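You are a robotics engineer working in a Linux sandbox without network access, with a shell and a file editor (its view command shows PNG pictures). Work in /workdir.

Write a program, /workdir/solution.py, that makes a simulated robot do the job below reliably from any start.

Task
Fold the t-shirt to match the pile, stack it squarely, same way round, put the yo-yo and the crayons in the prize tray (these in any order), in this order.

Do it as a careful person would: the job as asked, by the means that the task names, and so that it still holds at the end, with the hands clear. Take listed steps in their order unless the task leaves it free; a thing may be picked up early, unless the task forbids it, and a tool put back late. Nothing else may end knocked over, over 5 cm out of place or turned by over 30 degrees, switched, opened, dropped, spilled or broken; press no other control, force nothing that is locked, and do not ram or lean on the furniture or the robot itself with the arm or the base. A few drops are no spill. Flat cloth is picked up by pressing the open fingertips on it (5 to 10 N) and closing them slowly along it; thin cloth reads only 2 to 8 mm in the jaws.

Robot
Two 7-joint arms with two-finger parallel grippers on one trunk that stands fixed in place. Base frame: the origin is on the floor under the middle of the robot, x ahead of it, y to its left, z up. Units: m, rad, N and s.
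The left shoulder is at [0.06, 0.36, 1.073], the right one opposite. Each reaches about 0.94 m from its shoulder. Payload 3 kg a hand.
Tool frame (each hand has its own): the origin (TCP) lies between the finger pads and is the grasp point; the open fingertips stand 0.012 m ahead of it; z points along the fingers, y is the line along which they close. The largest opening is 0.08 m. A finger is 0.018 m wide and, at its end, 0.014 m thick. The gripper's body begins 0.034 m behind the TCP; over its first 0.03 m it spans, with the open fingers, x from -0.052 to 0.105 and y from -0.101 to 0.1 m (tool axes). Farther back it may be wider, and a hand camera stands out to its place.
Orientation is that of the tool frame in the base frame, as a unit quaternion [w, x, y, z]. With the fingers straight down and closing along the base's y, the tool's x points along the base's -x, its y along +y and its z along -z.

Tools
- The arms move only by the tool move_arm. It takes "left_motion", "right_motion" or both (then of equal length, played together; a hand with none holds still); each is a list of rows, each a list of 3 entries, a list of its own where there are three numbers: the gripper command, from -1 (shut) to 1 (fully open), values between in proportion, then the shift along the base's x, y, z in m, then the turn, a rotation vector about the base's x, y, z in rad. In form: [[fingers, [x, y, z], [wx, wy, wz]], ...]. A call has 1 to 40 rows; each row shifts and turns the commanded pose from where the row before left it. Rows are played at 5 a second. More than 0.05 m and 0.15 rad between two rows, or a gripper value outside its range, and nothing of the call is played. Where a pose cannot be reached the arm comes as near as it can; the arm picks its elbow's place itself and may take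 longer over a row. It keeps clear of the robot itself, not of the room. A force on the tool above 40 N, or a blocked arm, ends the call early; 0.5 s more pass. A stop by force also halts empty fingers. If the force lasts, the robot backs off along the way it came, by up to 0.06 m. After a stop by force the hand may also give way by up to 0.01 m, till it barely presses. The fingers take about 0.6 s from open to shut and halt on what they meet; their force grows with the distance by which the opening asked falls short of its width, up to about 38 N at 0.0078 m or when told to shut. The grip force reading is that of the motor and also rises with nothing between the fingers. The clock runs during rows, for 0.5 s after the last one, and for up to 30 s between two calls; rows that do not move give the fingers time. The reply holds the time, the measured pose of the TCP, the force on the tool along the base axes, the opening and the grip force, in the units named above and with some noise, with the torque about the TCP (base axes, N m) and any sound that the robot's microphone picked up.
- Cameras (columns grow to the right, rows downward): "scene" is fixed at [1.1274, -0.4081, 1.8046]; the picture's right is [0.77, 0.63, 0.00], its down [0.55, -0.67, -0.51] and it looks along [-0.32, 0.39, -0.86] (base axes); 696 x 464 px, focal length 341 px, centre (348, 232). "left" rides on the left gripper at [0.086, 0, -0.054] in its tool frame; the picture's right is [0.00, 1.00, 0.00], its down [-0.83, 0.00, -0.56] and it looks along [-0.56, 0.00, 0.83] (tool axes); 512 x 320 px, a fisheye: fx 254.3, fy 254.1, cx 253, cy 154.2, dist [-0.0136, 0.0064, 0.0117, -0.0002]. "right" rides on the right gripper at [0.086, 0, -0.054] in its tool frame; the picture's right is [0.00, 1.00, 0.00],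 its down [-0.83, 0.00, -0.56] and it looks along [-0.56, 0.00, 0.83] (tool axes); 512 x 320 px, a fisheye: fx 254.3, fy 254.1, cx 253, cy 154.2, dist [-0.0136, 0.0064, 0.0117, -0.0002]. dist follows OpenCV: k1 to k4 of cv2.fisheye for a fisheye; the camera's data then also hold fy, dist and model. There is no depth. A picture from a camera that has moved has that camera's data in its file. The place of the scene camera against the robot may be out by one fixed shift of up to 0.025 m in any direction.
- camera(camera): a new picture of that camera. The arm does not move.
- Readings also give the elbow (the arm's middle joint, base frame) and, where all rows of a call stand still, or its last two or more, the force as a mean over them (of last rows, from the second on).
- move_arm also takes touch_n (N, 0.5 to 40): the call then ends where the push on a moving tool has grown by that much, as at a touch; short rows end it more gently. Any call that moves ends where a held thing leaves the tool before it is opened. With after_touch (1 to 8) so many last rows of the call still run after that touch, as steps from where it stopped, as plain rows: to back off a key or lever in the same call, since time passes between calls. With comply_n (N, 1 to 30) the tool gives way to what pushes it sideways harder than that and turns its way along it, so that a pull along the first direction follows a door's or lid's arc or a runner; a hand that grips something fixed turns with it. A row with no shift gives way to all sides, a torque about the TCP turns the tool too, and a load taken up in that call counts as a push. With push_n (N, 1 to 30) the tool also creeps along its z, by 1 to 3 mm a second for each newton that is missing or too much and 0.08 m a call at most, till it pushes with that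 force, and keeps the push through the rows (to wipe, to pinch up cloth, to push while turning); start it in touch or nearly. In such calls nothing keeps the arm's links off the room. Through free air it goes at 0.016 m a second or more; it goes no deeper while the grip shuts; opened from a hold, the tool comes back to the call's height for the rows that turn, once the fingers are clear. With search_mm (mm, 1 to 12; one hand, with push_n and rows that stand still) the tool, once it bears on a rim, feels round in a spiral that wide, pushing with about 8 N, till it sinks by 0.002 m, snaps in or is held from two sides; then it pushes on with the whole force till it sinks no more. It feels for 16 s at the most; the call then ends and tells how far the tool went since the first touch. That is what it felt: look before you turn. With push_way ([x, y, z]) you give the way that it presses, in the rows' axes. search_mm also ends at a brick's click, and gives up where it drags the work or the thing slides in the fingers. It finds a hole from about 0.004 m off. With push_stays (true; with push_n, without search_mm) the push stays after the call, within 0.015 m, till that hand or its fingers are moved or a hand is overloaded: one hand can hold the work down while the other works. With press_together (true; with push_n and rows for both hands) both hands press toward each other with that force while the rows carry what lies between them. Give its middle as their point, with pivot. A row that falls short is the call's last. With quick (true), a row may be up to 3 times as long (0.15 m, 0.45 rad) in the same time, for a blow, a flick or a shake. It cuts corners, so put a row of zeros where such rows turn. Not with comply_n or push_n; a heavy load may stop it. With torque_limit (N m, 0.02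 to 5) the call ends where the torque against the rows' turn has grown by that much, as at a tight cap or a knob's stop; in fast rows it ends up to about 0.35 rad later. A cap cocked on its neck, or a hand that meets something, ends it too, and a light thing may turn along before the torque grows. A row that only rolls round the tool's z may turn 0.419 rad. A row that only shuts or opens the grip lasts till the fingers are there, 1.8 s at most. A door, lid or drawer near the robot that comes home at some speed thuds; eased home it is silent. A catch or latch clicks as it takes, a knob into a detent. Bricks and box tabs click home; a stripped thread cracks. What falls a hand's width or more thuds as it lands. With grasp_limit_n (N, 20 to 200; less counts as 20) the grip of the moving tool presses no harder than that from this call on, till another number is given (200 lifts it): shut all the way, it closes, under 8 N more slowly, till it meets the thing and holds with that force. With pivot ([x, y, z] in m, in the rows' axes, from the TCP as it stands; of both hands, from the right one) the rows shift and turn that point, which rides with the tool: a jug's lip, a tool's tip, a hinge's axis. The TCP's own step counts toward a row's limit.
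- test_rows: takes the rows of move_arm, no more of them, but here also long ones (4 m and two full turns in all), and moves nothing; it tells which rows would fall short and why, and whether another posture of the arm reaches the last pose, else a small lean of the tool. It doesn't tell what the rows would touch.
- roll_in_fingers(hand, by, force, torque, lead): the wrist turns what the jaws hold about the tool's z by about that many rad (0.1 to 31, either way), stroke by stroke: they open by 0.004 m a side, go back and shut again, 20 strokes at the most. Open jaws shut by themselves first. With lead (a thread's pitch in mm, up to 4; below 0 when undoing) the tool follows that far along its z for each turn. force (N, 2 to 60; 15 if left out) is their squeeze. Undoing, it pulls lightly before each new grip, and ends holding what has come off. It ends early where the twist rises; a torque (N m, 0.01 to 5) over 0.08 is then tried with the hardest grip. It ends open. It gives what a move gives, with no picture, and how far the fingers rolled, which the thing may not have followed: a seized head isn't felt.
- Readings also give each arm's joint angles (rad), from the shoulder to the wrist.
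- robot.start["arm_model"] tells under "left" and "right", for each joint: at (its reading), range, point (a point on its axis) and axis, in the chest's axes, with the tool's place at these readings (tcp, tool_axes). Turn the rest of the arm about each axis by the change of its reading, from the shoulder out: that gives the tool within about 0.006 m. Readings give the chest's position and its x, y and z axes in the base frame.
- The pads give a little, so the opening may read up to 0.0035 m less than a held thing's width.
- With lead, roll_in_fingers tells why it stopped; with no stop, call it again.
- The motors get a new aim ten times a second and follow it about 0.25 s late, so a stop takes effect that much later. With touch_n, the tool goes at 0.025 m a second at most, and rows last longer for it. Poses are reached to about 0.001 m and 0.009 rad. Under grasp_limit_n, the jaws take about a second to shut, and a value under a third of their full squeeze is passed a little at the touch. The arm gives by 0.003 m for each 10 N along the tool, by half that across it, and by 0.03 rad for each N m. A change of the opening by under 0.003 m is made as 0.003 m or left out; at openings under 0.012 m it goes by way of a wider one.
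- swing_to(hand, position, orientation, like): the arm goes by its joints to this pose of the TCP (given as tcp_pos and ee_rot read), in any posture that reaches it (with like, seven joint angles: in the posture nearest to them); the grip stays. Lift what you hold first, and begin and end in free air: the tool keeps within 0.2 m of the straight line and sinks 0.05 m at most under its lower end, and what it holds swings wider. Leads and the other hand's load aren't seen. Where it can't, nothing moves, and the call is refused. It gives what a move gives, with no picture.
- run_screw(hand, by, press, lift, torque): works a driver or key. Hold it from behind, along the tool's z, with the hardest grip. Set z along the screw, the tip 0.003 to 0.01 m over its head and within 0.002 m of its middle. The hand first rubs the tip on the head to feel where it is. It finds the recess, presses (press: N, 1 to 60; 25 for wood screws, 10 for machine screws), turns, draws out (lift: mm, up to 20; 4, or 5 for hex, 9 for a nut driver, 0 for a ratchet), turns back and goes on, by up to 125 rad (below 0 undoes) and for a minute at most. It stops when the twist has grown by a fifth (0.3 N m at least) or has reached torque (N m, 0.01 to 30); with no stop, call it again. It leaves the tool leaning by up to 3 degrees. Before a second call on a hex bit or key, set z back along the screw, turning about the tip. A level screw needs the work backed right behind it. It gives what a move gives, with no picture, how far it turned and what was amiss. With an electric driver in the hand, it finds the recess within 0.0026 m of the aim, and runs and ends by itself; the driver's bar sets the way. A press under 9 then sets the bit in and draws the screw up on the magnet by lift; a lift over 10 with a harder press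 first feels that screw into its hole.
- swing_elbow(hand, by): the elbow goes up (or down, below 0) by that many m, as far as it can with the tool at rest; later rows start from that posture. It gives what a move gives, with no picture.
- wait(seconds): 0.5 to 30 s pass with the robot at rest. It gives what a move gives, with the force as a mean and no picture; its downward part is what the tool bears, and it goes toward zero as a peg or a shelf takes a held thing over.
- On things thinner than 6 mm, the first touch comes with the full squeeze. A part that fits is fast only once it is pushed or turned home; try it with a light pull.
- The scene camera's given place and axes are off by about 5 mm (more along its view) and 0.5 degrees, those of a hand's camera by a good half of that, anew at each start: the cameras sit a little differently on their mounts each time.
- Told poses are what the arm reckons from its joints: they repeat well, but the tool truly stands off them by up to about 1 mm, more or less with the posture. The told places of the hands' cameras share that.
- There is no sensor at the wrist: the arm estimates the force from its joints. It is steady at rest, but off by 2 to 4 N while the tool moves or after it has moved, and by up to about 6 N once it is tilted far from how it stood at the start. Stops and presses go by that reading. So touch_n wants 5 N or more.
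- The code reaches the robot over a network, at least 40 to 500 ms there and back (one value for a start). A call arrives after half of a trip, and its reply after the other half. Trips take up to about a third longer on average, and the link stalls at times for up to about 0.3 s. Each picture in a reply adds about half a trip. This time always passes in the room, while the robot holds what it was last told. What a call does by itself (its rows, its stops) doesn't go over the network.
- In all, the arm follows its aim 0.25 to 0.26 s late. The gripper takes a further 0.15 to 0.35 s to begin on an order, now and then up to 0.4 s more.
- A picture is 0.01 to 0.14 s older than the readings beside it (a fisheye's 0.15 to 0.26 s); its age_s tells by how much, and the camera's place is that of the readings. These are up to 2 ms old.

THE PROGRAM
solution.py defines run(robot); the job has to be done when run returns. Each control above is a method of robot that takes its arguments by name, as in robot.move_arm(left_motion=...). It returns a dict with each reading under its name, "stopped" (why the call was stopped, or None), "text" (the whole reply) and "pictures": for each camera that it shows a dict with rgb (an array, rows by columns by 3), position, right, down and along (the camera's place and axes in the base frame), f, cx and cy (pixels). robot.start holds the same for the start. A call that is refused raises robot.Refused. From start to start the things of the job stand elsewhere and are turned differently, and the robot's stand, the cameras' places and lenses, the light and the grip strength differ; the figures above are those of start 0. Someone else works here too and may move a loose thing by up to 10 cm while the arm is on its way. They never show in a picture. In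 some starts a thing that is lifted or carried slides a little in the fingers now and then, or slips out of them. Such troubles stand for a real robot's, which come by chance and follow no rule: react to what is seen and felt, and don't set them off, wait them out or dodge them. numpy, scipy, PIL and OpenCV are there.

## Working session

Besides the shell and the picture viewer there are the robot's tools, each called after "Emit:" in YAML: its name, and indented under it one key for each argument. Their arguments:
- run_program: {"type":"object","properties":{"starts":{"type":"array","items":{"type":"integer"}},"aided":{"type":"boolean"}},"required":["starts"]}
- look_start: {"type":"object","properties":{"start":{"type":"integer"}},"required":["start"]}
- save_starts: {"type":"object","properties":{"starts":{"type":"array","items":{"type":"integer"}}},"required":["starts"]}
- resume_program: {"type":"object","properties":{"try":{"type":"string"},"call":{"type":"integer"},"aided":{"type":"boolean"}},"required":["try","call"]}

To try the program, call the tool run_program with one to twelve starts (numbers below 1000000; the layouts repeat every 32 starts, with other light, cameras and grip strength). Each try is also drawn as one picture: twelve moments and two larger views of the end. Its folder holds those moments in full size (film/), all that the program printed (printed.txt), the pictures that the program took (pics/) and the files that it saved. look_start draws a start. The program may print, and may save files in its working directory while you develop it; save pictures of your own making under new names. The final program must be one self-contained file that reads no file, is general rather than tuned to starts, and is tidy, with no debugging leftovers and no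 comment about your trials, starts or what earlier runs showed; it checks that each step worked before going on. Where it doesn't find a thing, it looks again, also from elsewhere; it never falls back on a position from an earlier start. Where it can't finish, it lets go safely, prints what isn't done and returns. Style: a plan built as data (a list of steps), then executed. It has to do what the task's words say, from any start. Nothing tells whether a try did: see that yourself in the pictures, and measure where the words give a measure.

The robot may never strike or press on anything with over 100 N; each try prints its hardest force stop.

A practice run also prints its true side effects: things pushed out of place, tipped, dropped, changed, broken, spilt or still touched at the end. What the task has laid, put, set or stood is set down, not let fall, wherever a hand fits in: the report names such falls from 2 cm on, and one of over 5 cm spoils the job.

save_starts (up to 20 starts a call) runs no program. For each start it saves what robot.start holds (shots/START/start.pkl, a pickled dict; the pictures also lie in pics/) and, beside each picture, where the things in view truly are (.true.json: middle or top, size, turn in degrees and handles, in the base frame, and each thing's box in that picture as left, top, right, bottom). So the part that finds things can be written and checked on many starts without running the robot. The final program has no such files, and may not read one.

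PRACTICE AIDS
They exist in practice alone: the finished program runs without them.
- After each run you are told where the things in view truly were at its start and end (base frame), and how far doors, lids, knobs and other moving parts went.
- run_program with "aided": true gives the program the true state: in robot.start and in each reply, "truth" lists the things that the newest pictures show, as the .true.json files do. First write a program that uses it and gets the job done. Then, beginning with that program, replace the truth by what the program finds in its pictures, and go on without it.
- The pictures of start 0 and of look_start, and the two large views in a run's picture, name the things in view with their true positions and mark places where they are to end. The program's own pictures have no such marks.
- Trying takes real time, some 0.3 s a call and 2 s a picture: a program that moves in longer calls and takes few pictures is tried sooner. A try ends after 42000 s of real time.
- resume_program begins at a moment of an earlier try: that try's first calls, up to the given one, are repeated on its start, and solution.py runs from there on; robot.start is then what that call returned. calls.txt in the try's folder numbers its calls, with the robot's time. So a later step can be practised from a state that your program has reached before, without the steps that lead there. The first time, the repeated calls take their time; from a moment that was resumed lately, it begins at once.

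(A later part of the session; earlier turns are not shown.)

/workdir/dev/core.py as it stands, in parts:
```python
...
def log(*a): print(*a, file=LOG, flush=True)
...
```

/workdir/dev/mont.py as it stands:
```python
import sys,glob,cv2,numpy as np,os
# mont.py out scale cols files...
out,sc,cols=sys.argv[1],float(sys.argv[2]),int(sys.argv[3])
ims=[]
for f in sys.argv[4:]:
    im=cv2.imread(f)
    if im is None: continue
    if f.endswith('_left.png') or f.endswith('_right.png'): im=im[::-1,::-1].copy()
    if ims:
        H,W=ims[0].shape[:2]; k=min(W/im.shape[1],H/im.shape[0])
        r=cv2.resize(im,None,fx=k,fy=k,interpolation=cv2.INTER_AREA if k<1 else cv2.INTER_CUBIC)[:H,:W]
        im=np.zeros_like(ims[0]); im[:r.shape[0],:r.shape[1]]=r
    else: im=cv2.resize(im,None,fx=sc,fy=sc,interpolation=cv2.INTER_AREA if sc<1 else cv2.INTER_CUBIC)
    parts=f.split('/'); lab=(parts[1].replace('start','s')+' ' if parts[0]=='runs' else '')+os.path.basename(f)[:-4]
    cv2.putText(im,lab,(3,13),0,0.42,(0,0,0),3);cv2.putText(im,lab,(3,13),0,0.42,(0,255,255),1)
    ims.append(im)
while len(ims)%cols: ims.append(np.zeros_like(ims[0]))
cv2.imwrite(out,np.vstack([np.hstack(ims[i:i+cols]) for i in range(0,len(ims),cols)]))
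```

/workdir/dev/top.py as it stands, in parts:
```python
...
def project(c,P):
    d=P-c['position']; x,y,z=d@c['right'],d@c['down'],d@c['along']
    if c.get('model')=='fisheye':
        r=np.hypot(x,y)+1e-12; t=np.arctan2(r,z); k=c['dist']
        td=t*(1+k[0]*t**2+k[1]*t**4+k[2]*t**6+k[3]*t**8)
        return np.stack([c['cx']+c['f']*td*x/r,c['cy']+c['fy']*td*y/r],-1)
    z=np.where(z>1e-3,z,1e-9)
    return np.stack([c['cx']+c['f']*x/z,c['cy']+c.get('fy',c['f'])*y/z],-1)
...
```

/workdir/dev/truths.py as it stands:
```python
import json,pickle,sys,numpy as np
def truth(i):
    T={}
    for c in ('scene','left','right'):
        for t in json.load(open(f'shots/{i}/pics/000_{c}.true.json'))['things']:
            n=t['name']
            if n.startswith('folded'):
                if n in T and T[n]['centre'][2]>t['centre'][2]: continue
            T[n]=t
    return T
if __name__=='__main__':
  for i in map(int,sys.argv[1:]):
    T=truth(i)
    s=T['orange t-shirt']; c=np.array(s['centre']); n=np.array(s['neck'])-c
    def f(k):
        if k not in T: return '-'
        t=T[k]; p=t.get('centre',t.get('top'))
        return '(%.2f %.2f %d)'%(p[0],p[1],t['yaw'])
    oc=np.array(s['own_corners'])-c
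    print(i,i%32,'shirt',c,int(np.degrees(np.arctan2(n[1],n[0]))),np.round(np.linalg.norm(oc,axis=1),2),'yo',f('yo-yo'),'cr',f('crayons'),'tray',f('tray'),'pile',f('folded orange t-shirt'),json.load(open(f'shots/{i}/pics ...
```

```bash
cd /workdir && ls runs/010_start24 runs/009_start24 && python3 dev/mont.py tmp/a.png 0.9 3 runs/010_start24/p*.png && python3 dev/mont.py tmp/b.png 0.7 4 runs/010_*/p001*.png runs/010_*/p002*.png; cat runs/010_start24/log.txt | cut -c1-220 | head -40
```

```text
runs/009_start24:
calls.txt
film
film.png
log.txt
p001_survey_left.pkl
p001_survey_left.png
p002_survey_right.pkl
p002_survey_right.png
p003_survey_scene.pkl
p003_survey_scene.png
p004_cone_right.pkl
p004_cone_right.png
p005_hem_right.pkl
p005_hem_right.png
p006_diag_scene.pkl
p006_diag_scene.png
p007_diag_right.pkl
p007_diag_right.png
p008_hang_scene.pkl
p008_hang_scene.png
p009_flat_right.pkl
p009_flat_right.png
p010_flat_scene.pkl
p010_flat_scene.png
pics
printed.txt
solution.py

runs/010_start24:
calls.txt
film
film.png
log.txt
p001_cone_right.pkl
p001_cone_right.png
p002_diag_right.pkl
p002_diag_right.png
p003_shoulder_left.pkl
p003_shoulder_left.png
p004_shoulder_right.pkl
p004_shoulder_right.png
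p005_flat_right.pkl
p005_flat_right.png
p006_held_right.pkl
p006_held_right.png
p007_fold_right.pkl
p007_fold_right.png
p008_held_right.pkl
p008_held_right.png
p009_fold_right.pkl
p009_fold_right.png
p010_held_left.pkl
p010_held_left.png
p011_fold_left.pkl
p011_fold_left.png
p012_held_left.pkl
p012_held_left.png
p013_fold_left.pkl
p013_fold_left.png
pics
printed.txt
solution.py
  1 go       t=2.5 r=2 l [0.339 0.229 0.937] F[1.3, 0.1, -0.6] w80.0 g0 r [ 0.47  -0.504  1.154] F[0.1, -0.1, 2.4] w80.0 g0 
  2 above    t=4.2 r=8 l [0.303 0.229 0.761] F[-0.4, -0.3, -0.6] w50.0 g0 
  3 touch    t=5.9 r=25 l [0.304 0.228 0.753] F[2.0, -0.2, 0.6] w50.0 g0 stopped in row 4 (left hand): touch
  4 pinch    t=7.7 r=47 l [0.305 0.228 0.753] F[1.0, -1.7, -0.4] w3.0 g35 
  5 lift     t=15.2 r=136 l [0.386 0.398 0.836] F[1.4, -2.7, -2.0] w3.0 g35 
  6 go       t=18.6 r=183 r [ 0.472 -0.105  1.103] F[0.2, 0.3, 1.6] w80.0 g0 
  7 look 1 right cone [[0.45, 0.078, 0.742], [0.453, -0.104, 0.738], [0.49, 0.008, 0.738], [0.375, 0.404, 0.835]] [0.319, 0.205, 0.742] 0.42 0.842
  8 above    t=22.1 r=231 r [ 0.449 -0.078  0.761] F[-0.3, -0.7, 0.9] w50.0 g0 
  9 touch    t=23.8 r=255 r [ 0.45  -0.079  0.753] F[-0.9, -1.6, 4.9] w50.0 g0 stopped in row 5 (right hand): touch
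 10 pinch    t=26.6 r=304 r [ 0.45  -0.079  0.752] F[-1.2, -2.4, 4.9] w4.3 g35 
 11 diag     t=32.5 r=421 l [0.296 0.246 0.772] F[1.9, -0.3, -0.2] w3.0 g34 r [ 0.296 -0.255  0.771] F[1.7, 1.0, -0.3] w4.0 g35 
 12 jaws     t=34.2 r=445 l [0.296 0.246 0.772] F[1.4, -0.1, -0.8] w59.7 g0 r [ 0.296 -0.254  0.771] F[1.6, -0.8, -0.1] w80.0 g0 
 13 go       t=38.0 r=454 l [0.416 0.346 0.987] F[-1.3, -0.5, -1.4] w59.7 g0 r [ 0.52  -0.004  1.233] F[1.6, -2.1, 2.2] w80.0 g0 
 14 look 2 right diag [[0.441, -0.104, 0.738], [0.289, -0.274, 0.738], [0.634, -0.129, 0.746], [0.266, 0.245, 0.742]] [0.525, 0.128, 0.739] 0.75 0.764
 15 above    t=43.1 r=458 l [0.393 0.193 0.761] F[-0.4, -0.3, -1.0] w39.8 g0 r [ 0.595 -0.003  0.762] F[0.1, -2.2, 2.5] w40.0 g0 
 16 touch    t=44.9 r=471 l [0.394 0.193 0.751] F[-0.3, -1.0, -0.5] w39.8 g0 stopped in row 5 (left hand): touch
 17 touch    t=46.7 r=501 r [ 0.595 -0.002  0.751] F[-0.2, -0.5, 4.1] w40.0 g0 stopped in row 5 (right hand): touch
 18 pinch    t=52.5 r=600 l [0.394 0.193 0.752] F[1.6, -1.7, 0.2] w4.0 g13 r [ 0.595 -0.002  0.751] F[-0.6, -1.3, 5.5] w3.0 g35 
 19 look 3 left shoulder [[0.443, -0.103, 0.738], [0.307, -0.279, 0.738], [0.646, -0.116, 0.747], [0.277, 0.251, 0.743]] [0.521, 0.127, 0.74] 0.73 0.765
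 20 look 4 right shoulder [[0.443, -0.103, 0.738], [0.307, -0.279, 0.738], [0.646, -0.116, 0.747], [0.277, 0.251, 0.743]] [0.521, 0.127, 0.74] 0.73 0.765
 21 lay      t=59.7 r=704 l [0.326 0.132 0.767] F[0.4, -1.1, -1.4] w4.0 g13 r [ 0.326 -0.139  0.767] F[0.3, -1.6, 1.6] w3.0 g35 
 22 jaws     t=61.1 r=720 l [0.326 0.132 0.767] F[-0.2, -0.6, -1.1] w40.0 g0 r [ 0.326 -0.139  0.767] F[0.0, -1.9, 1.2] w40.0 g0 
 23 go       t=65.0 r=732 l [0.416 0.347 0.986] F[-0.3, -0.5, -1.0] w40.0 g0 r [ 0.571 -0.004  1.252] F[0.1, -0.3, 0.1] w80.0 g0 
 24 look 5 right flat [[0.695, 0.156, 0.738], [0.695, -0.13, 0.738], [0.39, -0.138, 0.738], [0.403, 0.213, 0.738]] [0.319, -0.011, 0.759] 0.82 0.78
 25 above    t=68.6 r=739 r [ 0.417 -0.106  0.762] F[-2.1, -0.7, 2.5] w35.2 g0 
 26 touch    t=70.4 r=758 r [ 0.418 -0.105  0.752] F[-1.5, -1.3, 2.4] w35.2 g0 stopped in row 5 (right hand): touch
 27 pinch    t=72.4 r=784 r [ 0.418 -0.106  0.753] F[0.5, -0.9, 3.1] w3.5 g35 
 28 flip     t=74.7 r=811 r [ 0.418 -0.099  0.768] F[-0.9, -0.8, 0.9] w3.5 g35 
 29 look 6 right held [[0.694, 0.156, 0.738], [0.695, -0.133, 0.738], [0.389, -0.127, 0.738], [0.402, 0.214, 0.738]] [0.316, -0.017, 0.762] 0.79 0.78
 30 jaws     t=76.7 r=826 r [ 0.418 -0.099  0.768] F[-0.6, -0.8, 1.0] w25.5 g0 
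 31 go       t=79.9 r=830 r [ 0.567 -0.099  1.204] F[1.0, -1.4, 2.2] w25.5 g0 
 32 go       t=81.6 r=831 r [ 0.564 -0.029  1.212] F[0.5, -0.1, 1.4] w80.0 g0 
 33 look 7 right fold [[0.694, 0.156, 0.738], [0.695, -0.133, 0.738], [0.389, -0.129, 0.738], [0.402, 0.214, 0.738]] [0.315, -0.017, 0.763] 0.79 0.78
 34 above    t=85.0 r=835 r [ 0.665 -0.131  0.762] F[0.0, -0.3, 1.8] w35.2 g0 
 35 touch    t=86.7 r=846 r [ 0.665 -0.131  0.753] F[1.1, -0.5, 3.6] w35.2 g0 stopped in row 5 (right hand): touch
 36 pinch    t=88.7 r=863 r [ 0.665 -0.132  0.753] F[1.1, -0.4, 3.5] w3.5 g36 
 37 flip     t=91.0 r=890 r [ 0.659 -0.044  0.768] F[0.0, -2.0, 2.0] w3.5 g35 
 38 look 8 right held [[0.701, 0.152, 0.738], [0.694, -0.057, 0.764], [0.393, -0.134, 0.738], [0.402, 0.214, 0.738]] [0.297, -0.015, 0.761] 0.72 0.782
 39 jaws     t=92.8 r=908 r [ 0.659 -0.044  0.769] F[0.3, -2.0, 2.8] w25.5 g0 
 40 go       t=95.8 r=918 r [ 0.568 -0.099  1.203] F[0.4, 0.3, 0.5] w25.5 g0 
```

View /workdir/tmp/a.png

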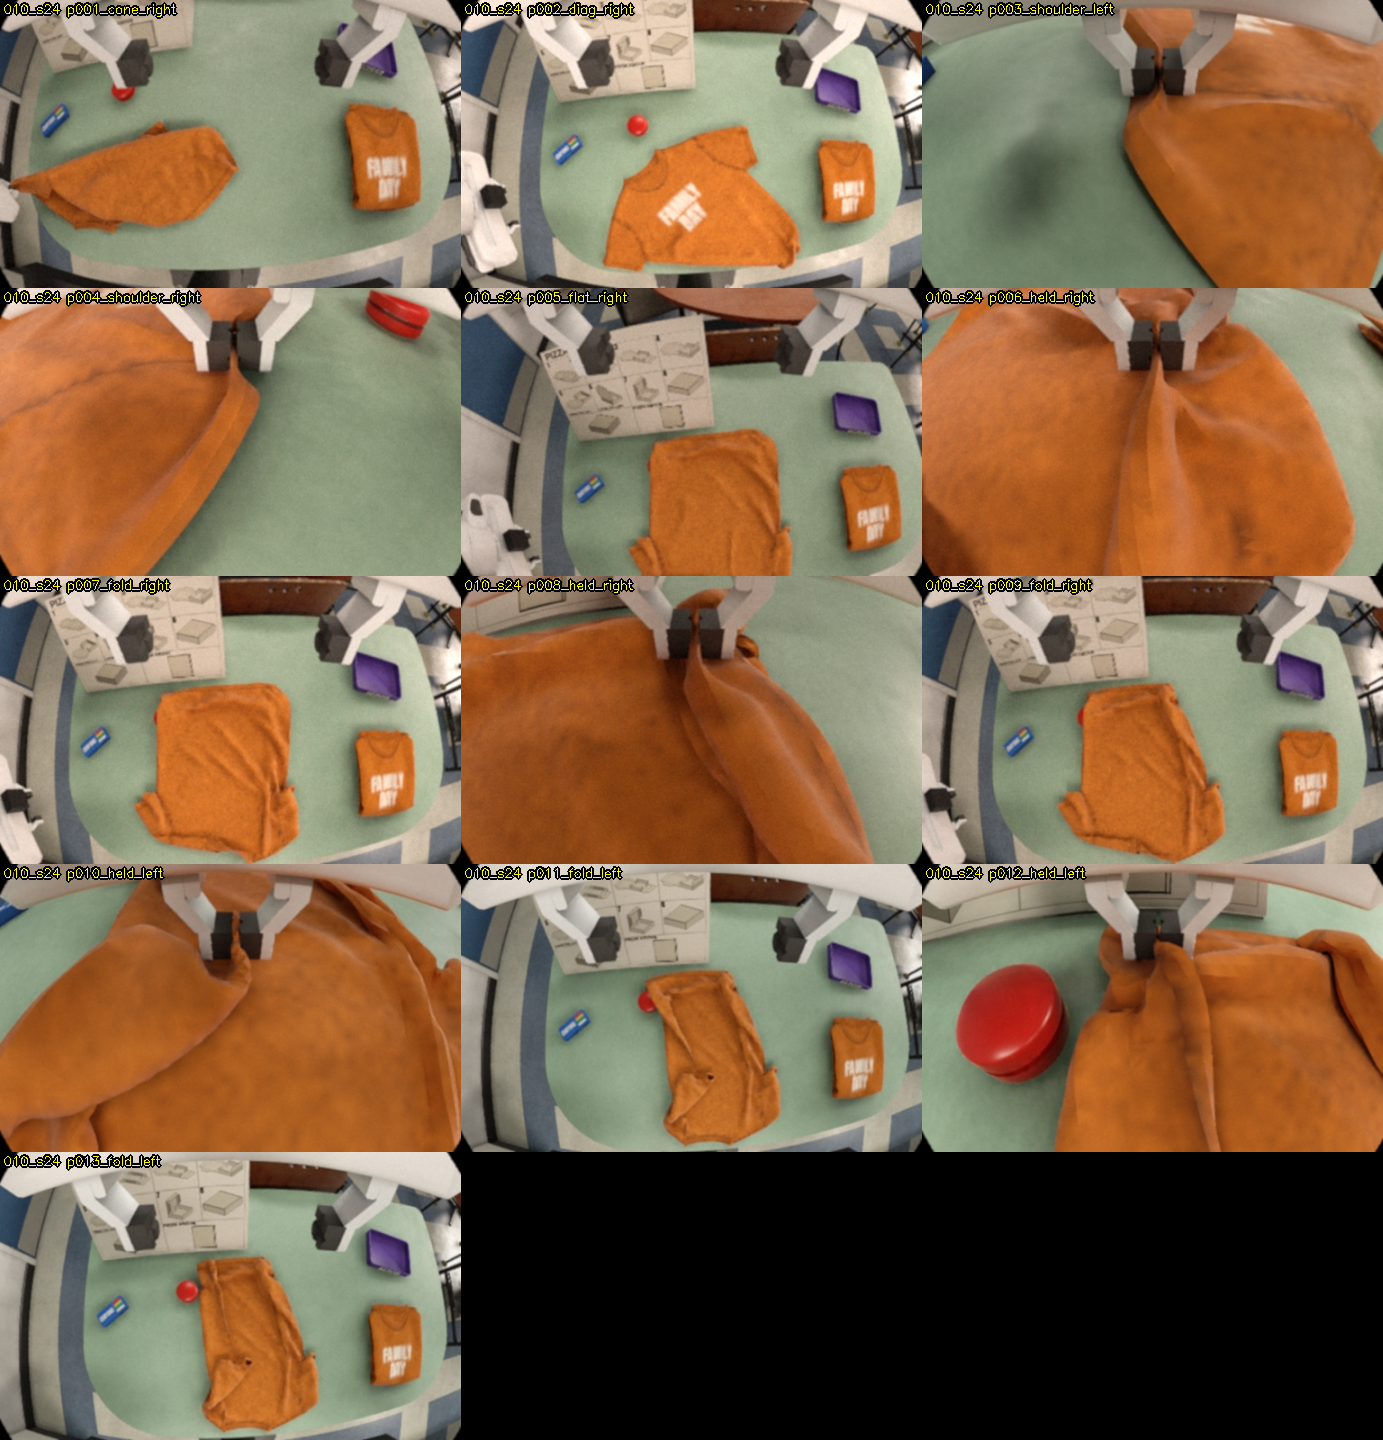

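View /workdir/tmp/b.png

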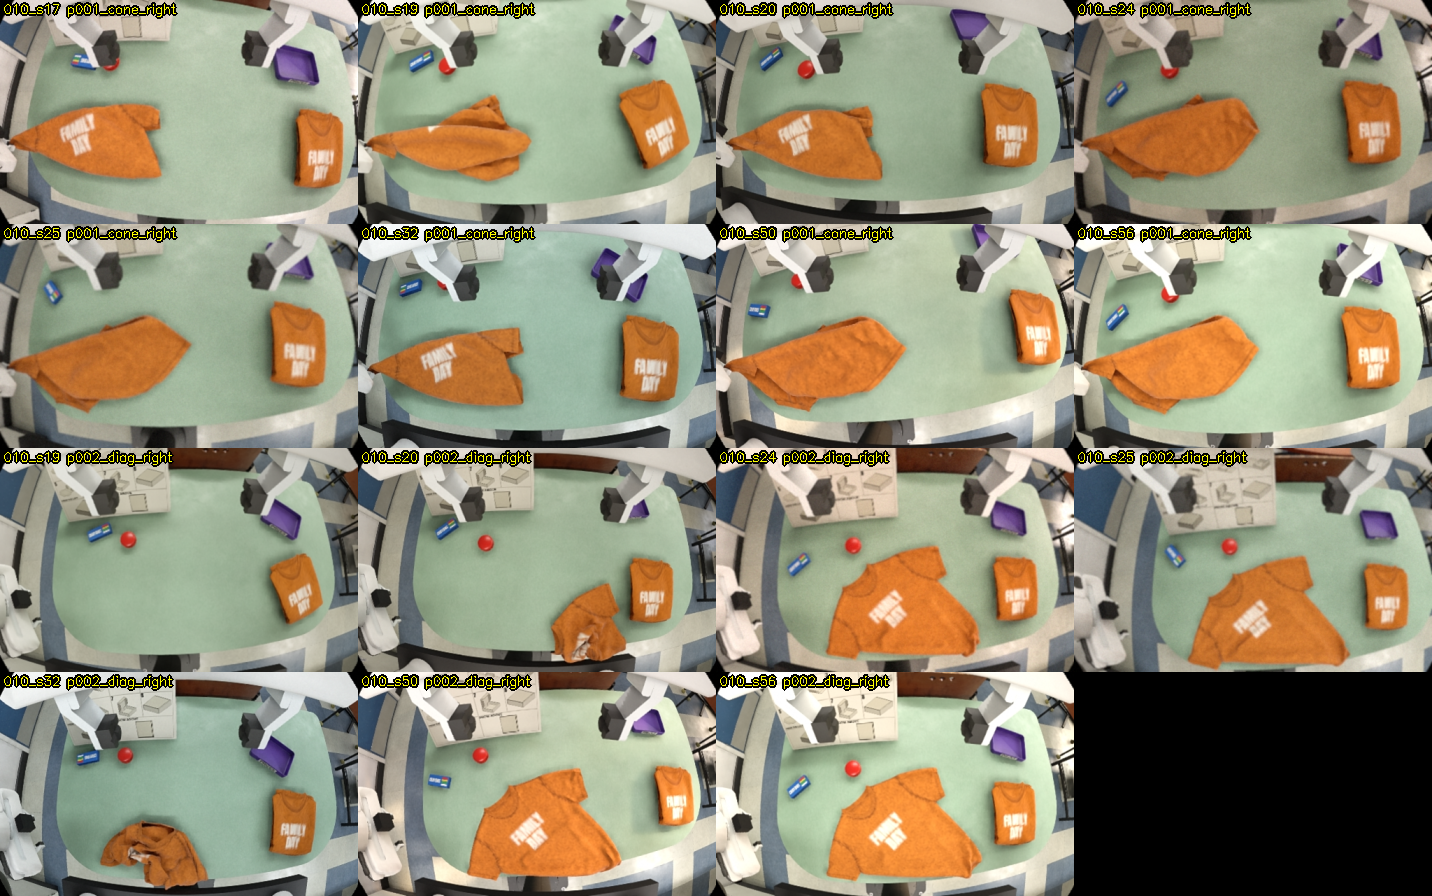

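View /workdir/start0/pics/000_scene.png

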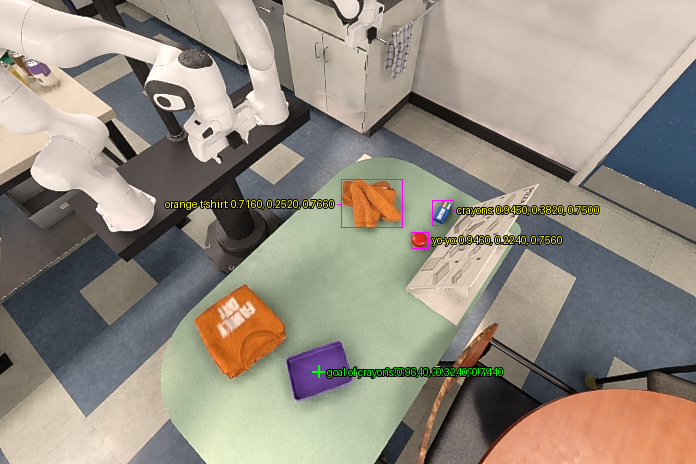

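```bash
cd /workdir && which gcc cc g++ clang tcc; cat dev/tablefit.py; ls tmp | head -30; python3 - <<'E'
import json
print(json.dumps(json.load(open('shots/24/pics/000_scene.true.json')))[:2500])
E
```

```text
import sys,os,pickle,numpy as np,cv2
sys.path.insert(0,'dev')
from truths import truth
im=np.full((700,1100,3),255,np.uint8)
px=lambda p:(int((1.1-p[1])*500),int((1.4-p[0])*500))
for i in sorted(map(int,os.listdir('shots'))):
    T=truth(i)
    for k,c in (('orange t-shirt',(0,128,255)),('yo-yo',(0,0,255)),('crayons',(255,0,0)),('tray',(160,0,160)),('folded orange t-shirt',(0,128,0))):
        if k in T:
            p=T[k].get('centre',T[k].get('top')); cv2.putText(im,str(i),px(p),0,0.33,c,1)
    s=T['orange t-shirt']; n=np.array(s['neck'])-s['centre']; a=np.degrees(np.arctan2(n[1],n[0]))
    if not 110<a<165: print(i,a)
for y in (0.36,-0.36):
    cv2.circle(im,px((0.06,y)),int(0.79*500),(0,0,0),1);cv2.circle(im,px((0.06,y)),int(0.88*500),(128,128,128),1)
for x in np.arange(0,1.4,0.1):
    for y in np.arange(-1,1.01,0.1): cv2.circle(im,px((x,y)),1,(0,0,0),-1)
cv2.imwrite('tmp/a.png',im)
a.png
b.png
m0.png
m12.png
m18.png
m6.png
{"time_s": 0.0, "things": [{"name": "orange t-shirt", "centre": [0.435, 0.237, 0.763], "corners": [[0.568, 0.25, 0.766], [0.395, 0.351, 0.739], [0.287, 0.217, 0.745], [0.474, 0.114, 0.742]], "top_z": 0.817, "own_corners": [[0.461, 0.183, 0.742], [0.413, 0.207, 0.738], [0.468, 0.248, 0.738], [0.289, 0.229, 0.744]], "lies_open": 0.2, "neck": [0.395, 0.276, 0.738], "box": [396, 154, 475, 211]}, {"name": "yo-yo", "centre": [0.634, 0.146, 0.753], "size": [0.054, 0.054, 0.032], "yaw": -92.0, "tilt": 0, "foot_top_z": [0.737, 0.769], "box": [443, 224, 467, 245]}, {"name": "tray", "top": [0.759, -0.458, 0.741], "size": [0.164, 0.114], "yaw": -100.0},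 {"name": "crayons", "centre": [0.572, 0.358, 0.747], "size": [0.092, 0.04, 0.02], "yaw": -52.0, "tilt": 0, "foot_top_z": [0.737, 0.757], "box": [492, 188, 514, 215]}, {"name": "pizza box leaflet", "centre": [0.83, 0.209, 0.869], "size": [0.42, 0.193, 0.265], "yaw": -87.0, "tilt": 0, "foot_top_z": [0.737, 1.002], "box": [429, 166, 664, 348]}, {"name": "folded orange t-shirt", "centre": [0.478, -0.444, 0.768], "size": [0.215, 0.244, 0.021], "yaw": -90.0, "tilt": 0, "foot_top_z": [0.757, 0.778], "box": [144, 226, 254, 316]}, {"name": "prize tray", "centre": [0.759, -0.458, 0.752], "size": [0.17, 0.12, 0.03], "yaw": -100.0, "tilt": 0, "foot_top_z": [0.737, 0.767], "box": [173, 330, 278, 415]}, {"name": "folded orange t-shirt", "centre": [0.476, -0.455, 0.747], "size": [0.215, 0.244, 0.021], "yaw": -93.0, "tilt": 0, "foot_top_z": [0.735, 0.759], "box": [144, 271, 250, 321]}]}which: no gcc in (/usr/local/sbin:/usr/local/bin:/usr/sbin:/usr/bin:/sbin:/bin)
which: no cc in (/usr/local/sbin:/usr/local/bin:/usr/sbin:/usr/bin:/sbin:/bin)
which: no g++ in (/usr/local/sbin:/usr/local/bin:/usr/sbin:/usr/bin:/sbin:/bin)
which: no clang in (/usr/local/sbin:/usr/local/bin:/usr/sbin:/usr/bin:/sbin:/bin)
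which: no tcc in (/usr/local/sbin:/usr/local/bin:/usr/sbin:/usr/bin:/sbin:/bin)
```

```bash
cd /workdir && python3 dev/tablefit.py; python3 - <<'E'
import sys,os,numpy as np
sys.path.insert(0,'dev')
from truths import truth
rows=[]
for i in sorted(map(int,os.listdir('shots'))):
    T=truth(i)
    h=np.array(T['orange t-shirt']['centre'][:2])
    p=np.array(T['folded orange t-shirt']['centre'][:2]) if 'folded orange t-shirt' in T else h+[-.02,-.66]
    rows.append((i,*h,*p))
R=np.array(rows)
print('pile y pct',np.percentile(R[:,4],[2,5,10,25,50,75,90,95,98]).round(2))
print('mid x pct',np.percentile((R[:,1]+R[:,3])/2,[2,5,10,25,50,75,90,95,98]).round(2))
for nm,o in (('near-left',(-.10,.08)),('far-left',(.10,.08))):
    d=np.hypot(R[:,3]+o[0]-.06,R[:,4]+o[1]-.36); print(nm,[(t,round((d<t).mean(),2)) for t in (.8,.85,.88,.92,.96,1.0,1.05,1.1,1.2)])
E
```

```text
5 -85.84035770628736
69 -41.37851529588266
97 172.74680538727466
101 -85.84035770628736
165 -85.84035770628736
pile y pct [-0.75 -0.75 -0.68 -0.57 -0.45 -0.34 -0.25 -0.1  -0.08]
mid x pct [0.4  0.4  0.43 0.45 0.48 0.55 0.61 0.64 0.74]
near-left [(0.8, np.float64(0.46)), (0.85, np.float64(0.58)), (0.88, np.float64(0.66)), (0.92, np.float64(0.76)), (0.96, np.float64(0.82)), (1.0, np.float64(0.89)), (1.05, np.float64(0.92)), (1.1, np.float64(0.96)), (1.2, np.float64(1.0))]
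far-left [(0.8, np.float64(0.21)), (0.85, np.float64(0.34)), (0.88, np.float64(0.41)), (0.92, np.float64(0.51)), (0.96, np.float64(0.63)), (1.0, np.float64(0.72)), (1.05, np.float64(0.82)), (1.1, np.float64(0.9)), (1.2, np.float64(0.96))]
```

View /workdir/tmp/a.png

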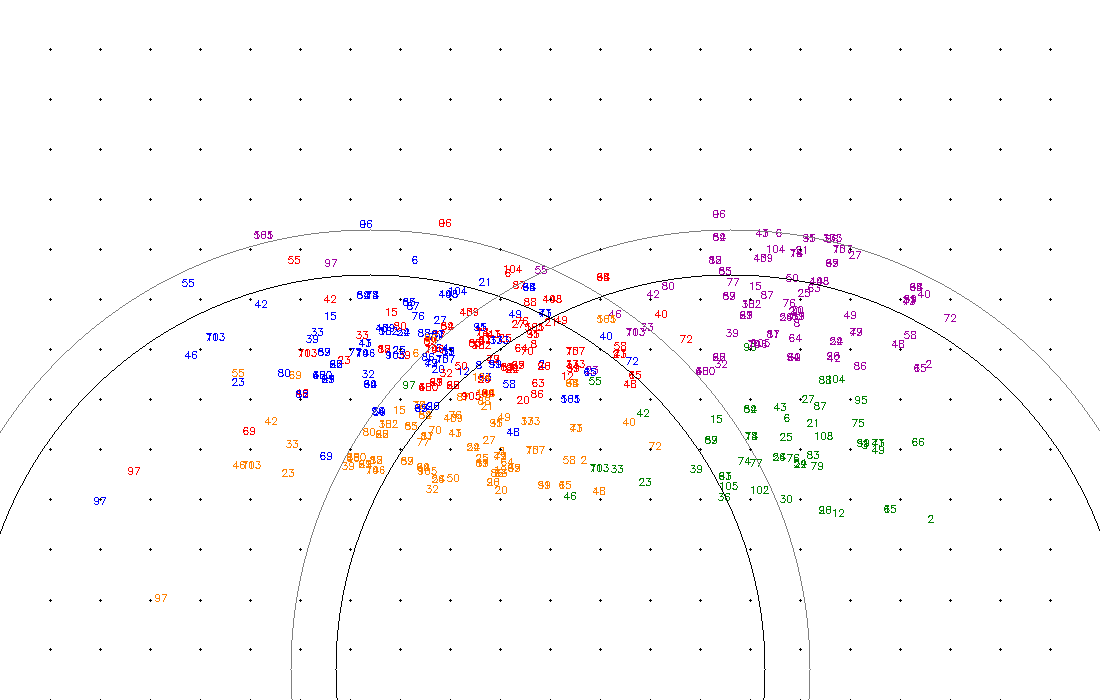

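```bash
cd /workdir && python3 - <<'E'
import glob,pickle,numpy as np,cv2
fs=sorted(glob.glob('runs/009_*/p00[12]_survey*.pkl'))
ims=[]
for f in fs[:12]:
    p=pickle.load(open(f,'rb'))
    L=np.log(cv2.GaussianBlur(p['rgb'].astype(np.float32),(0,0),1.2)+4)
    g=L[...,1]-(L[...,0]+L[...,2])/2; t=L[...,0]-L[...,2]
    v=np.dstack([np.clip(128-t*300,0,255),np.clip(g*1200,0,255),np.clip(128+t*300,0,255)]).astype(np.uint8)
    ims.append(cv2.resize(np.hstack([p['rgb'][::-1,::-1,::-1],v[::-1,::-1]]),None,fx=.5,fy=.5,interpolation=cv2.INTER_AREA))
    print(f,np.round(p['position'],2),np.round(p['along'],2),[k for k in p if k not in('rgb','truth','read')] if f==fs[0] else '')
cv2.imwrite('tmp/a.png',np.vstack([np.hstack(ims[i:i+3]) for i in range(0,12,3)]))
E
```

```text
runs/009_start17/p001_survey_left.pkl [0.55 0.33 1.35] [ 0.18  0.   -0.98] ['position', 'right', 'down', 'along', 'f', 'cx', 'cy', 'fy', 'dist', 'model', 'age_s']
runs/009_start17/p002_survey_right.pkl [ 0.55 -0.33  1.35] [ 0.18 -0.   -0.98] 
runs/009_start19/p001_survey_left.pkl [0.55 0.33 1.36] [ 0.18  0.   -0.98] 
runs/009_start19/p002_survey_right.pkl [ 0.55 -0.33  1.36] [ 0.18 -0.   -0.98] 
runs/009_start20/p001_survey_left.pkl [0.55 0.33 1.37] [ 0.18  0.   -0.98] 
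runs/009_start20/p002_survey_right.pkl [ 0.55 -0.33  1.37] [ 0.17 -0.   -0.98] 
runs/009_start24/p001_survey_left.pkl [0.55 0.33 1.36] [ 0.18  0.   -0.98] 
runs/009_start24/p002_survey_right.pkl [ 0.55 -0.33  1.36] [ 0.17  0.   -0.98] 
runs/009_start25/p001_survey_left.pkl [0.55 0.33 1.37] [ 0.18  0.   -0.98] 
runs/009_start25/p002_survey_right.pkl [ 0.55 -0.33  1.37] [ 0.18 -0.   -0.98] 
runs/009_start32/p001_survey_left.pkl [0.55 0.33 1.36] [ 0.18  0.   -0.98] 
runs/009_start32/p002_survey_right.pkl [ 0.55 -0.33  1.36] [ 0.18  0.   -0.98] 
```

View /workdir/tmp/a.png

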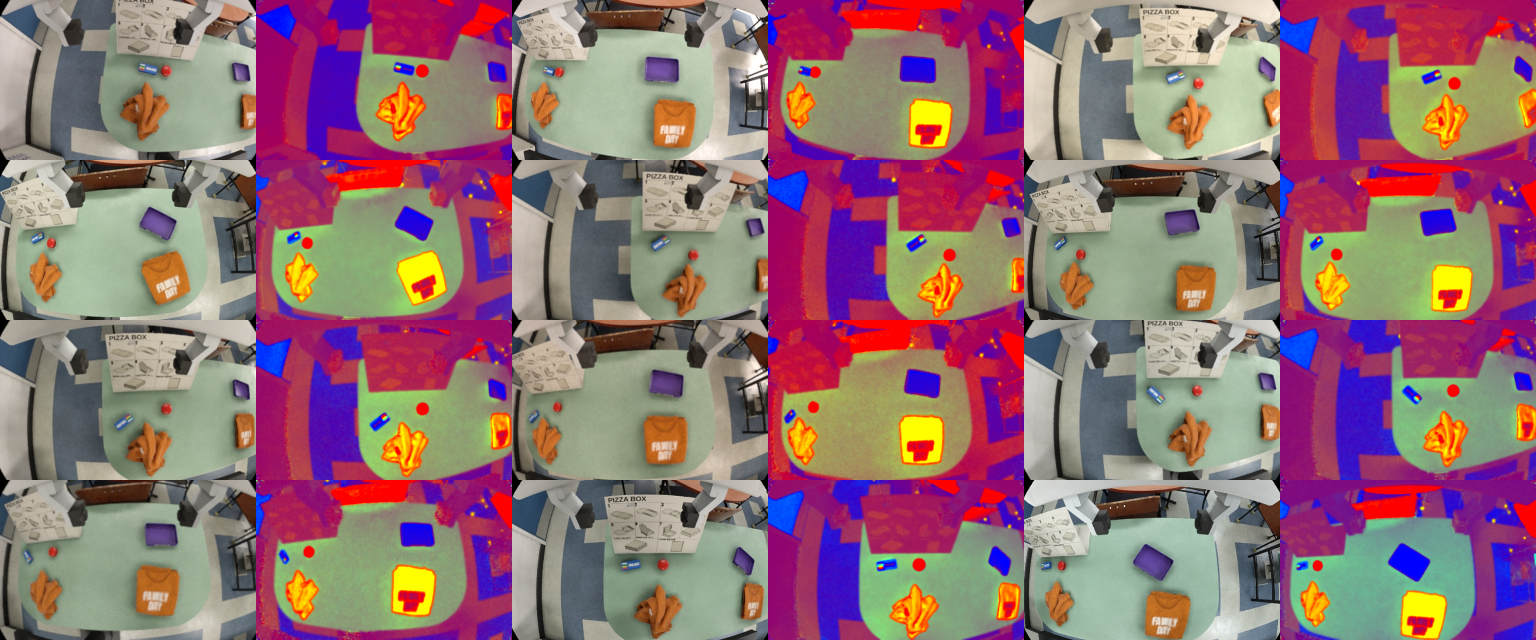

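```bash
cd /workdir && python3 - <<'E'
import glob,pickle,numpy as np,cv2,sys,os
sys.path.insert(0,'dev')
from truths import truth
from top import project
R={}
def ch(im):
    L=np.log(im.astype(np.float32)+4); return np.stack([L[...,1]-(L[...,0]+L[...,2])/2,L[...,0]-L[...,2],im.max(-1)],-1)
for i in sorted(map(int,os.listdir('shots'))):
    d=pickle.load(open(f'shots/{i}/start.pkl','rb')); T=truth(i)
    for h in ('left','right'):
        c=d['pictures'][h]; F=ch(cv2.GaussianBlur(c['rgb'],(0,0),1.2))
        body=np.median(F[308:,150:360].reshape(-1,3),0); R.setdefault('body',[]).append(body)
        fing=np.median(np.r_[F[262:275,125:140].reshape(-1,3),F[262:275,370:385].reshape(-1,3)],0); R.setdefault('finger',[]).append(fing)
        hc=np.array(T['orange t-shirt']['centre'])
        pts={'table':[hc+[dx,dy,-.025] for dx in(-.05,.05,.15) for dy in(-.25,-.33,-.42)],'shirt':[hc+[.02,0,.02],hc+[0,.02,.02]]}
        for k,n in (('yo','yo-yo'),('tray','prize tray'),('cray','crayons'),('leaf','pizza box leaflet')):
            if n in T: pts[k]=[np.array(T[n]['centre'])]
        if 'folded orange t-shirt' in T: pts['pile']=[np.array(T['folded orange t-shirt']['centre'])+[.04,0,.01]]
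        for k,P in pts.items():
            for u,v in project(c,np.array(P)):
                if 60<u<450 and 10<v<190:
                    x=np.median(F[int(v)-3:int(v)+4,int(u)-3:int(u)+4].reshape(-1,3),0)
                    R.setdefault(k,[]).append(np.r_[x,(x-fing)[:2]])
np.set_printoptions(precision=2,suppress=True,linewidth=200)
for k,v in R.items():
    v=np.array(v); print(k,len(v),*[np.percentile(v[:,j],[0,3,50,97,100]) for j in range(v.shape[1])])
E
```

```text
body 224 [-0.07 -0.05  0.02  0.05  0.08] [-0.04  0.01  0.18  0.72  1.  ] [ 74.    95.38 177.75 246.62 254.  ]
finger 224 [-0.02 -0.01  0.01  0.03  0.06] [-0.14 -0.07  0.04  0.13  0.21] [ 75.   108.53 178.25 229.47 249.  ]
table 1032 [0.   0.08 0.13 0.16 0.18] [-0.31 -0.1   0.02  0.13  0.2 ] [ 63. 147. 187. 224. 251.] [-0.01  0.08  0.12  0.14  0.15] [-0.27 -0.05 -0.01  0.03  0.11]
shirt 233 [-0.03  0.    0.15  0.21  0.24] [0.31 0.53 1.4  1.71 1.88] [113.   125.96 171.   228.   244.  ] [-0.03 -0.01  0.14  0.19  0.22] [0.27 0.5  1.35 1.65 1.7 ]
yo 154 [-0.72 -0.69 -0.61 -0.48 -0.41] [1.01 1.22 1.67 1.92 2.09] [147.   153.77 194.   233.   254.  ] [-0.71 -0.7  -0.62 -0.49 -0.43] [1.01 1.17 1.65 1.87 1.92]
cray 100 [-0.04 -0.04 -0.    0.04  0.09] [-1.08 -0.93 -0.28 -0.04  0.12] [131.   149.97 192.5  234.03 248.  ] [-0.05 -0.04 -0.02  0.02  0.07] [-1.13 -0.98 -0.33 -0.1   0.1 ]
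pile 30 [0.05 0.06 0.13 0.24 0.24] [1.06 1.07 1.3  1.66 1.68] [143.   154.31 180.   237.3  246.  ] [0.04 0.05 0.11 0.22 0.24] [1.08 1.09 1.27 1.61 1.61]
leaf 4 [0.02 0.02 0.03 0.04 0.04] [0.03 0.04 0.12 0.17 0.18] [186.   187.71 216.5  237.1  238.  ] [0.01 0.01 0.01 0.02 0.02] [0.04 0.05 0.09 0.11 0.11]
tray 20 [-0.47 -0.47 -0.41 -0.31 -0.31] [-0.46 -0.44 -0.31 -0.24 -0.22] [120.  125.7 148.5 183.3 189. ] [-0.49 -0.48 -0.43 -0.33 -0.33] [-0.43 -0.42 -0.37 -0.3  -0.29]
```

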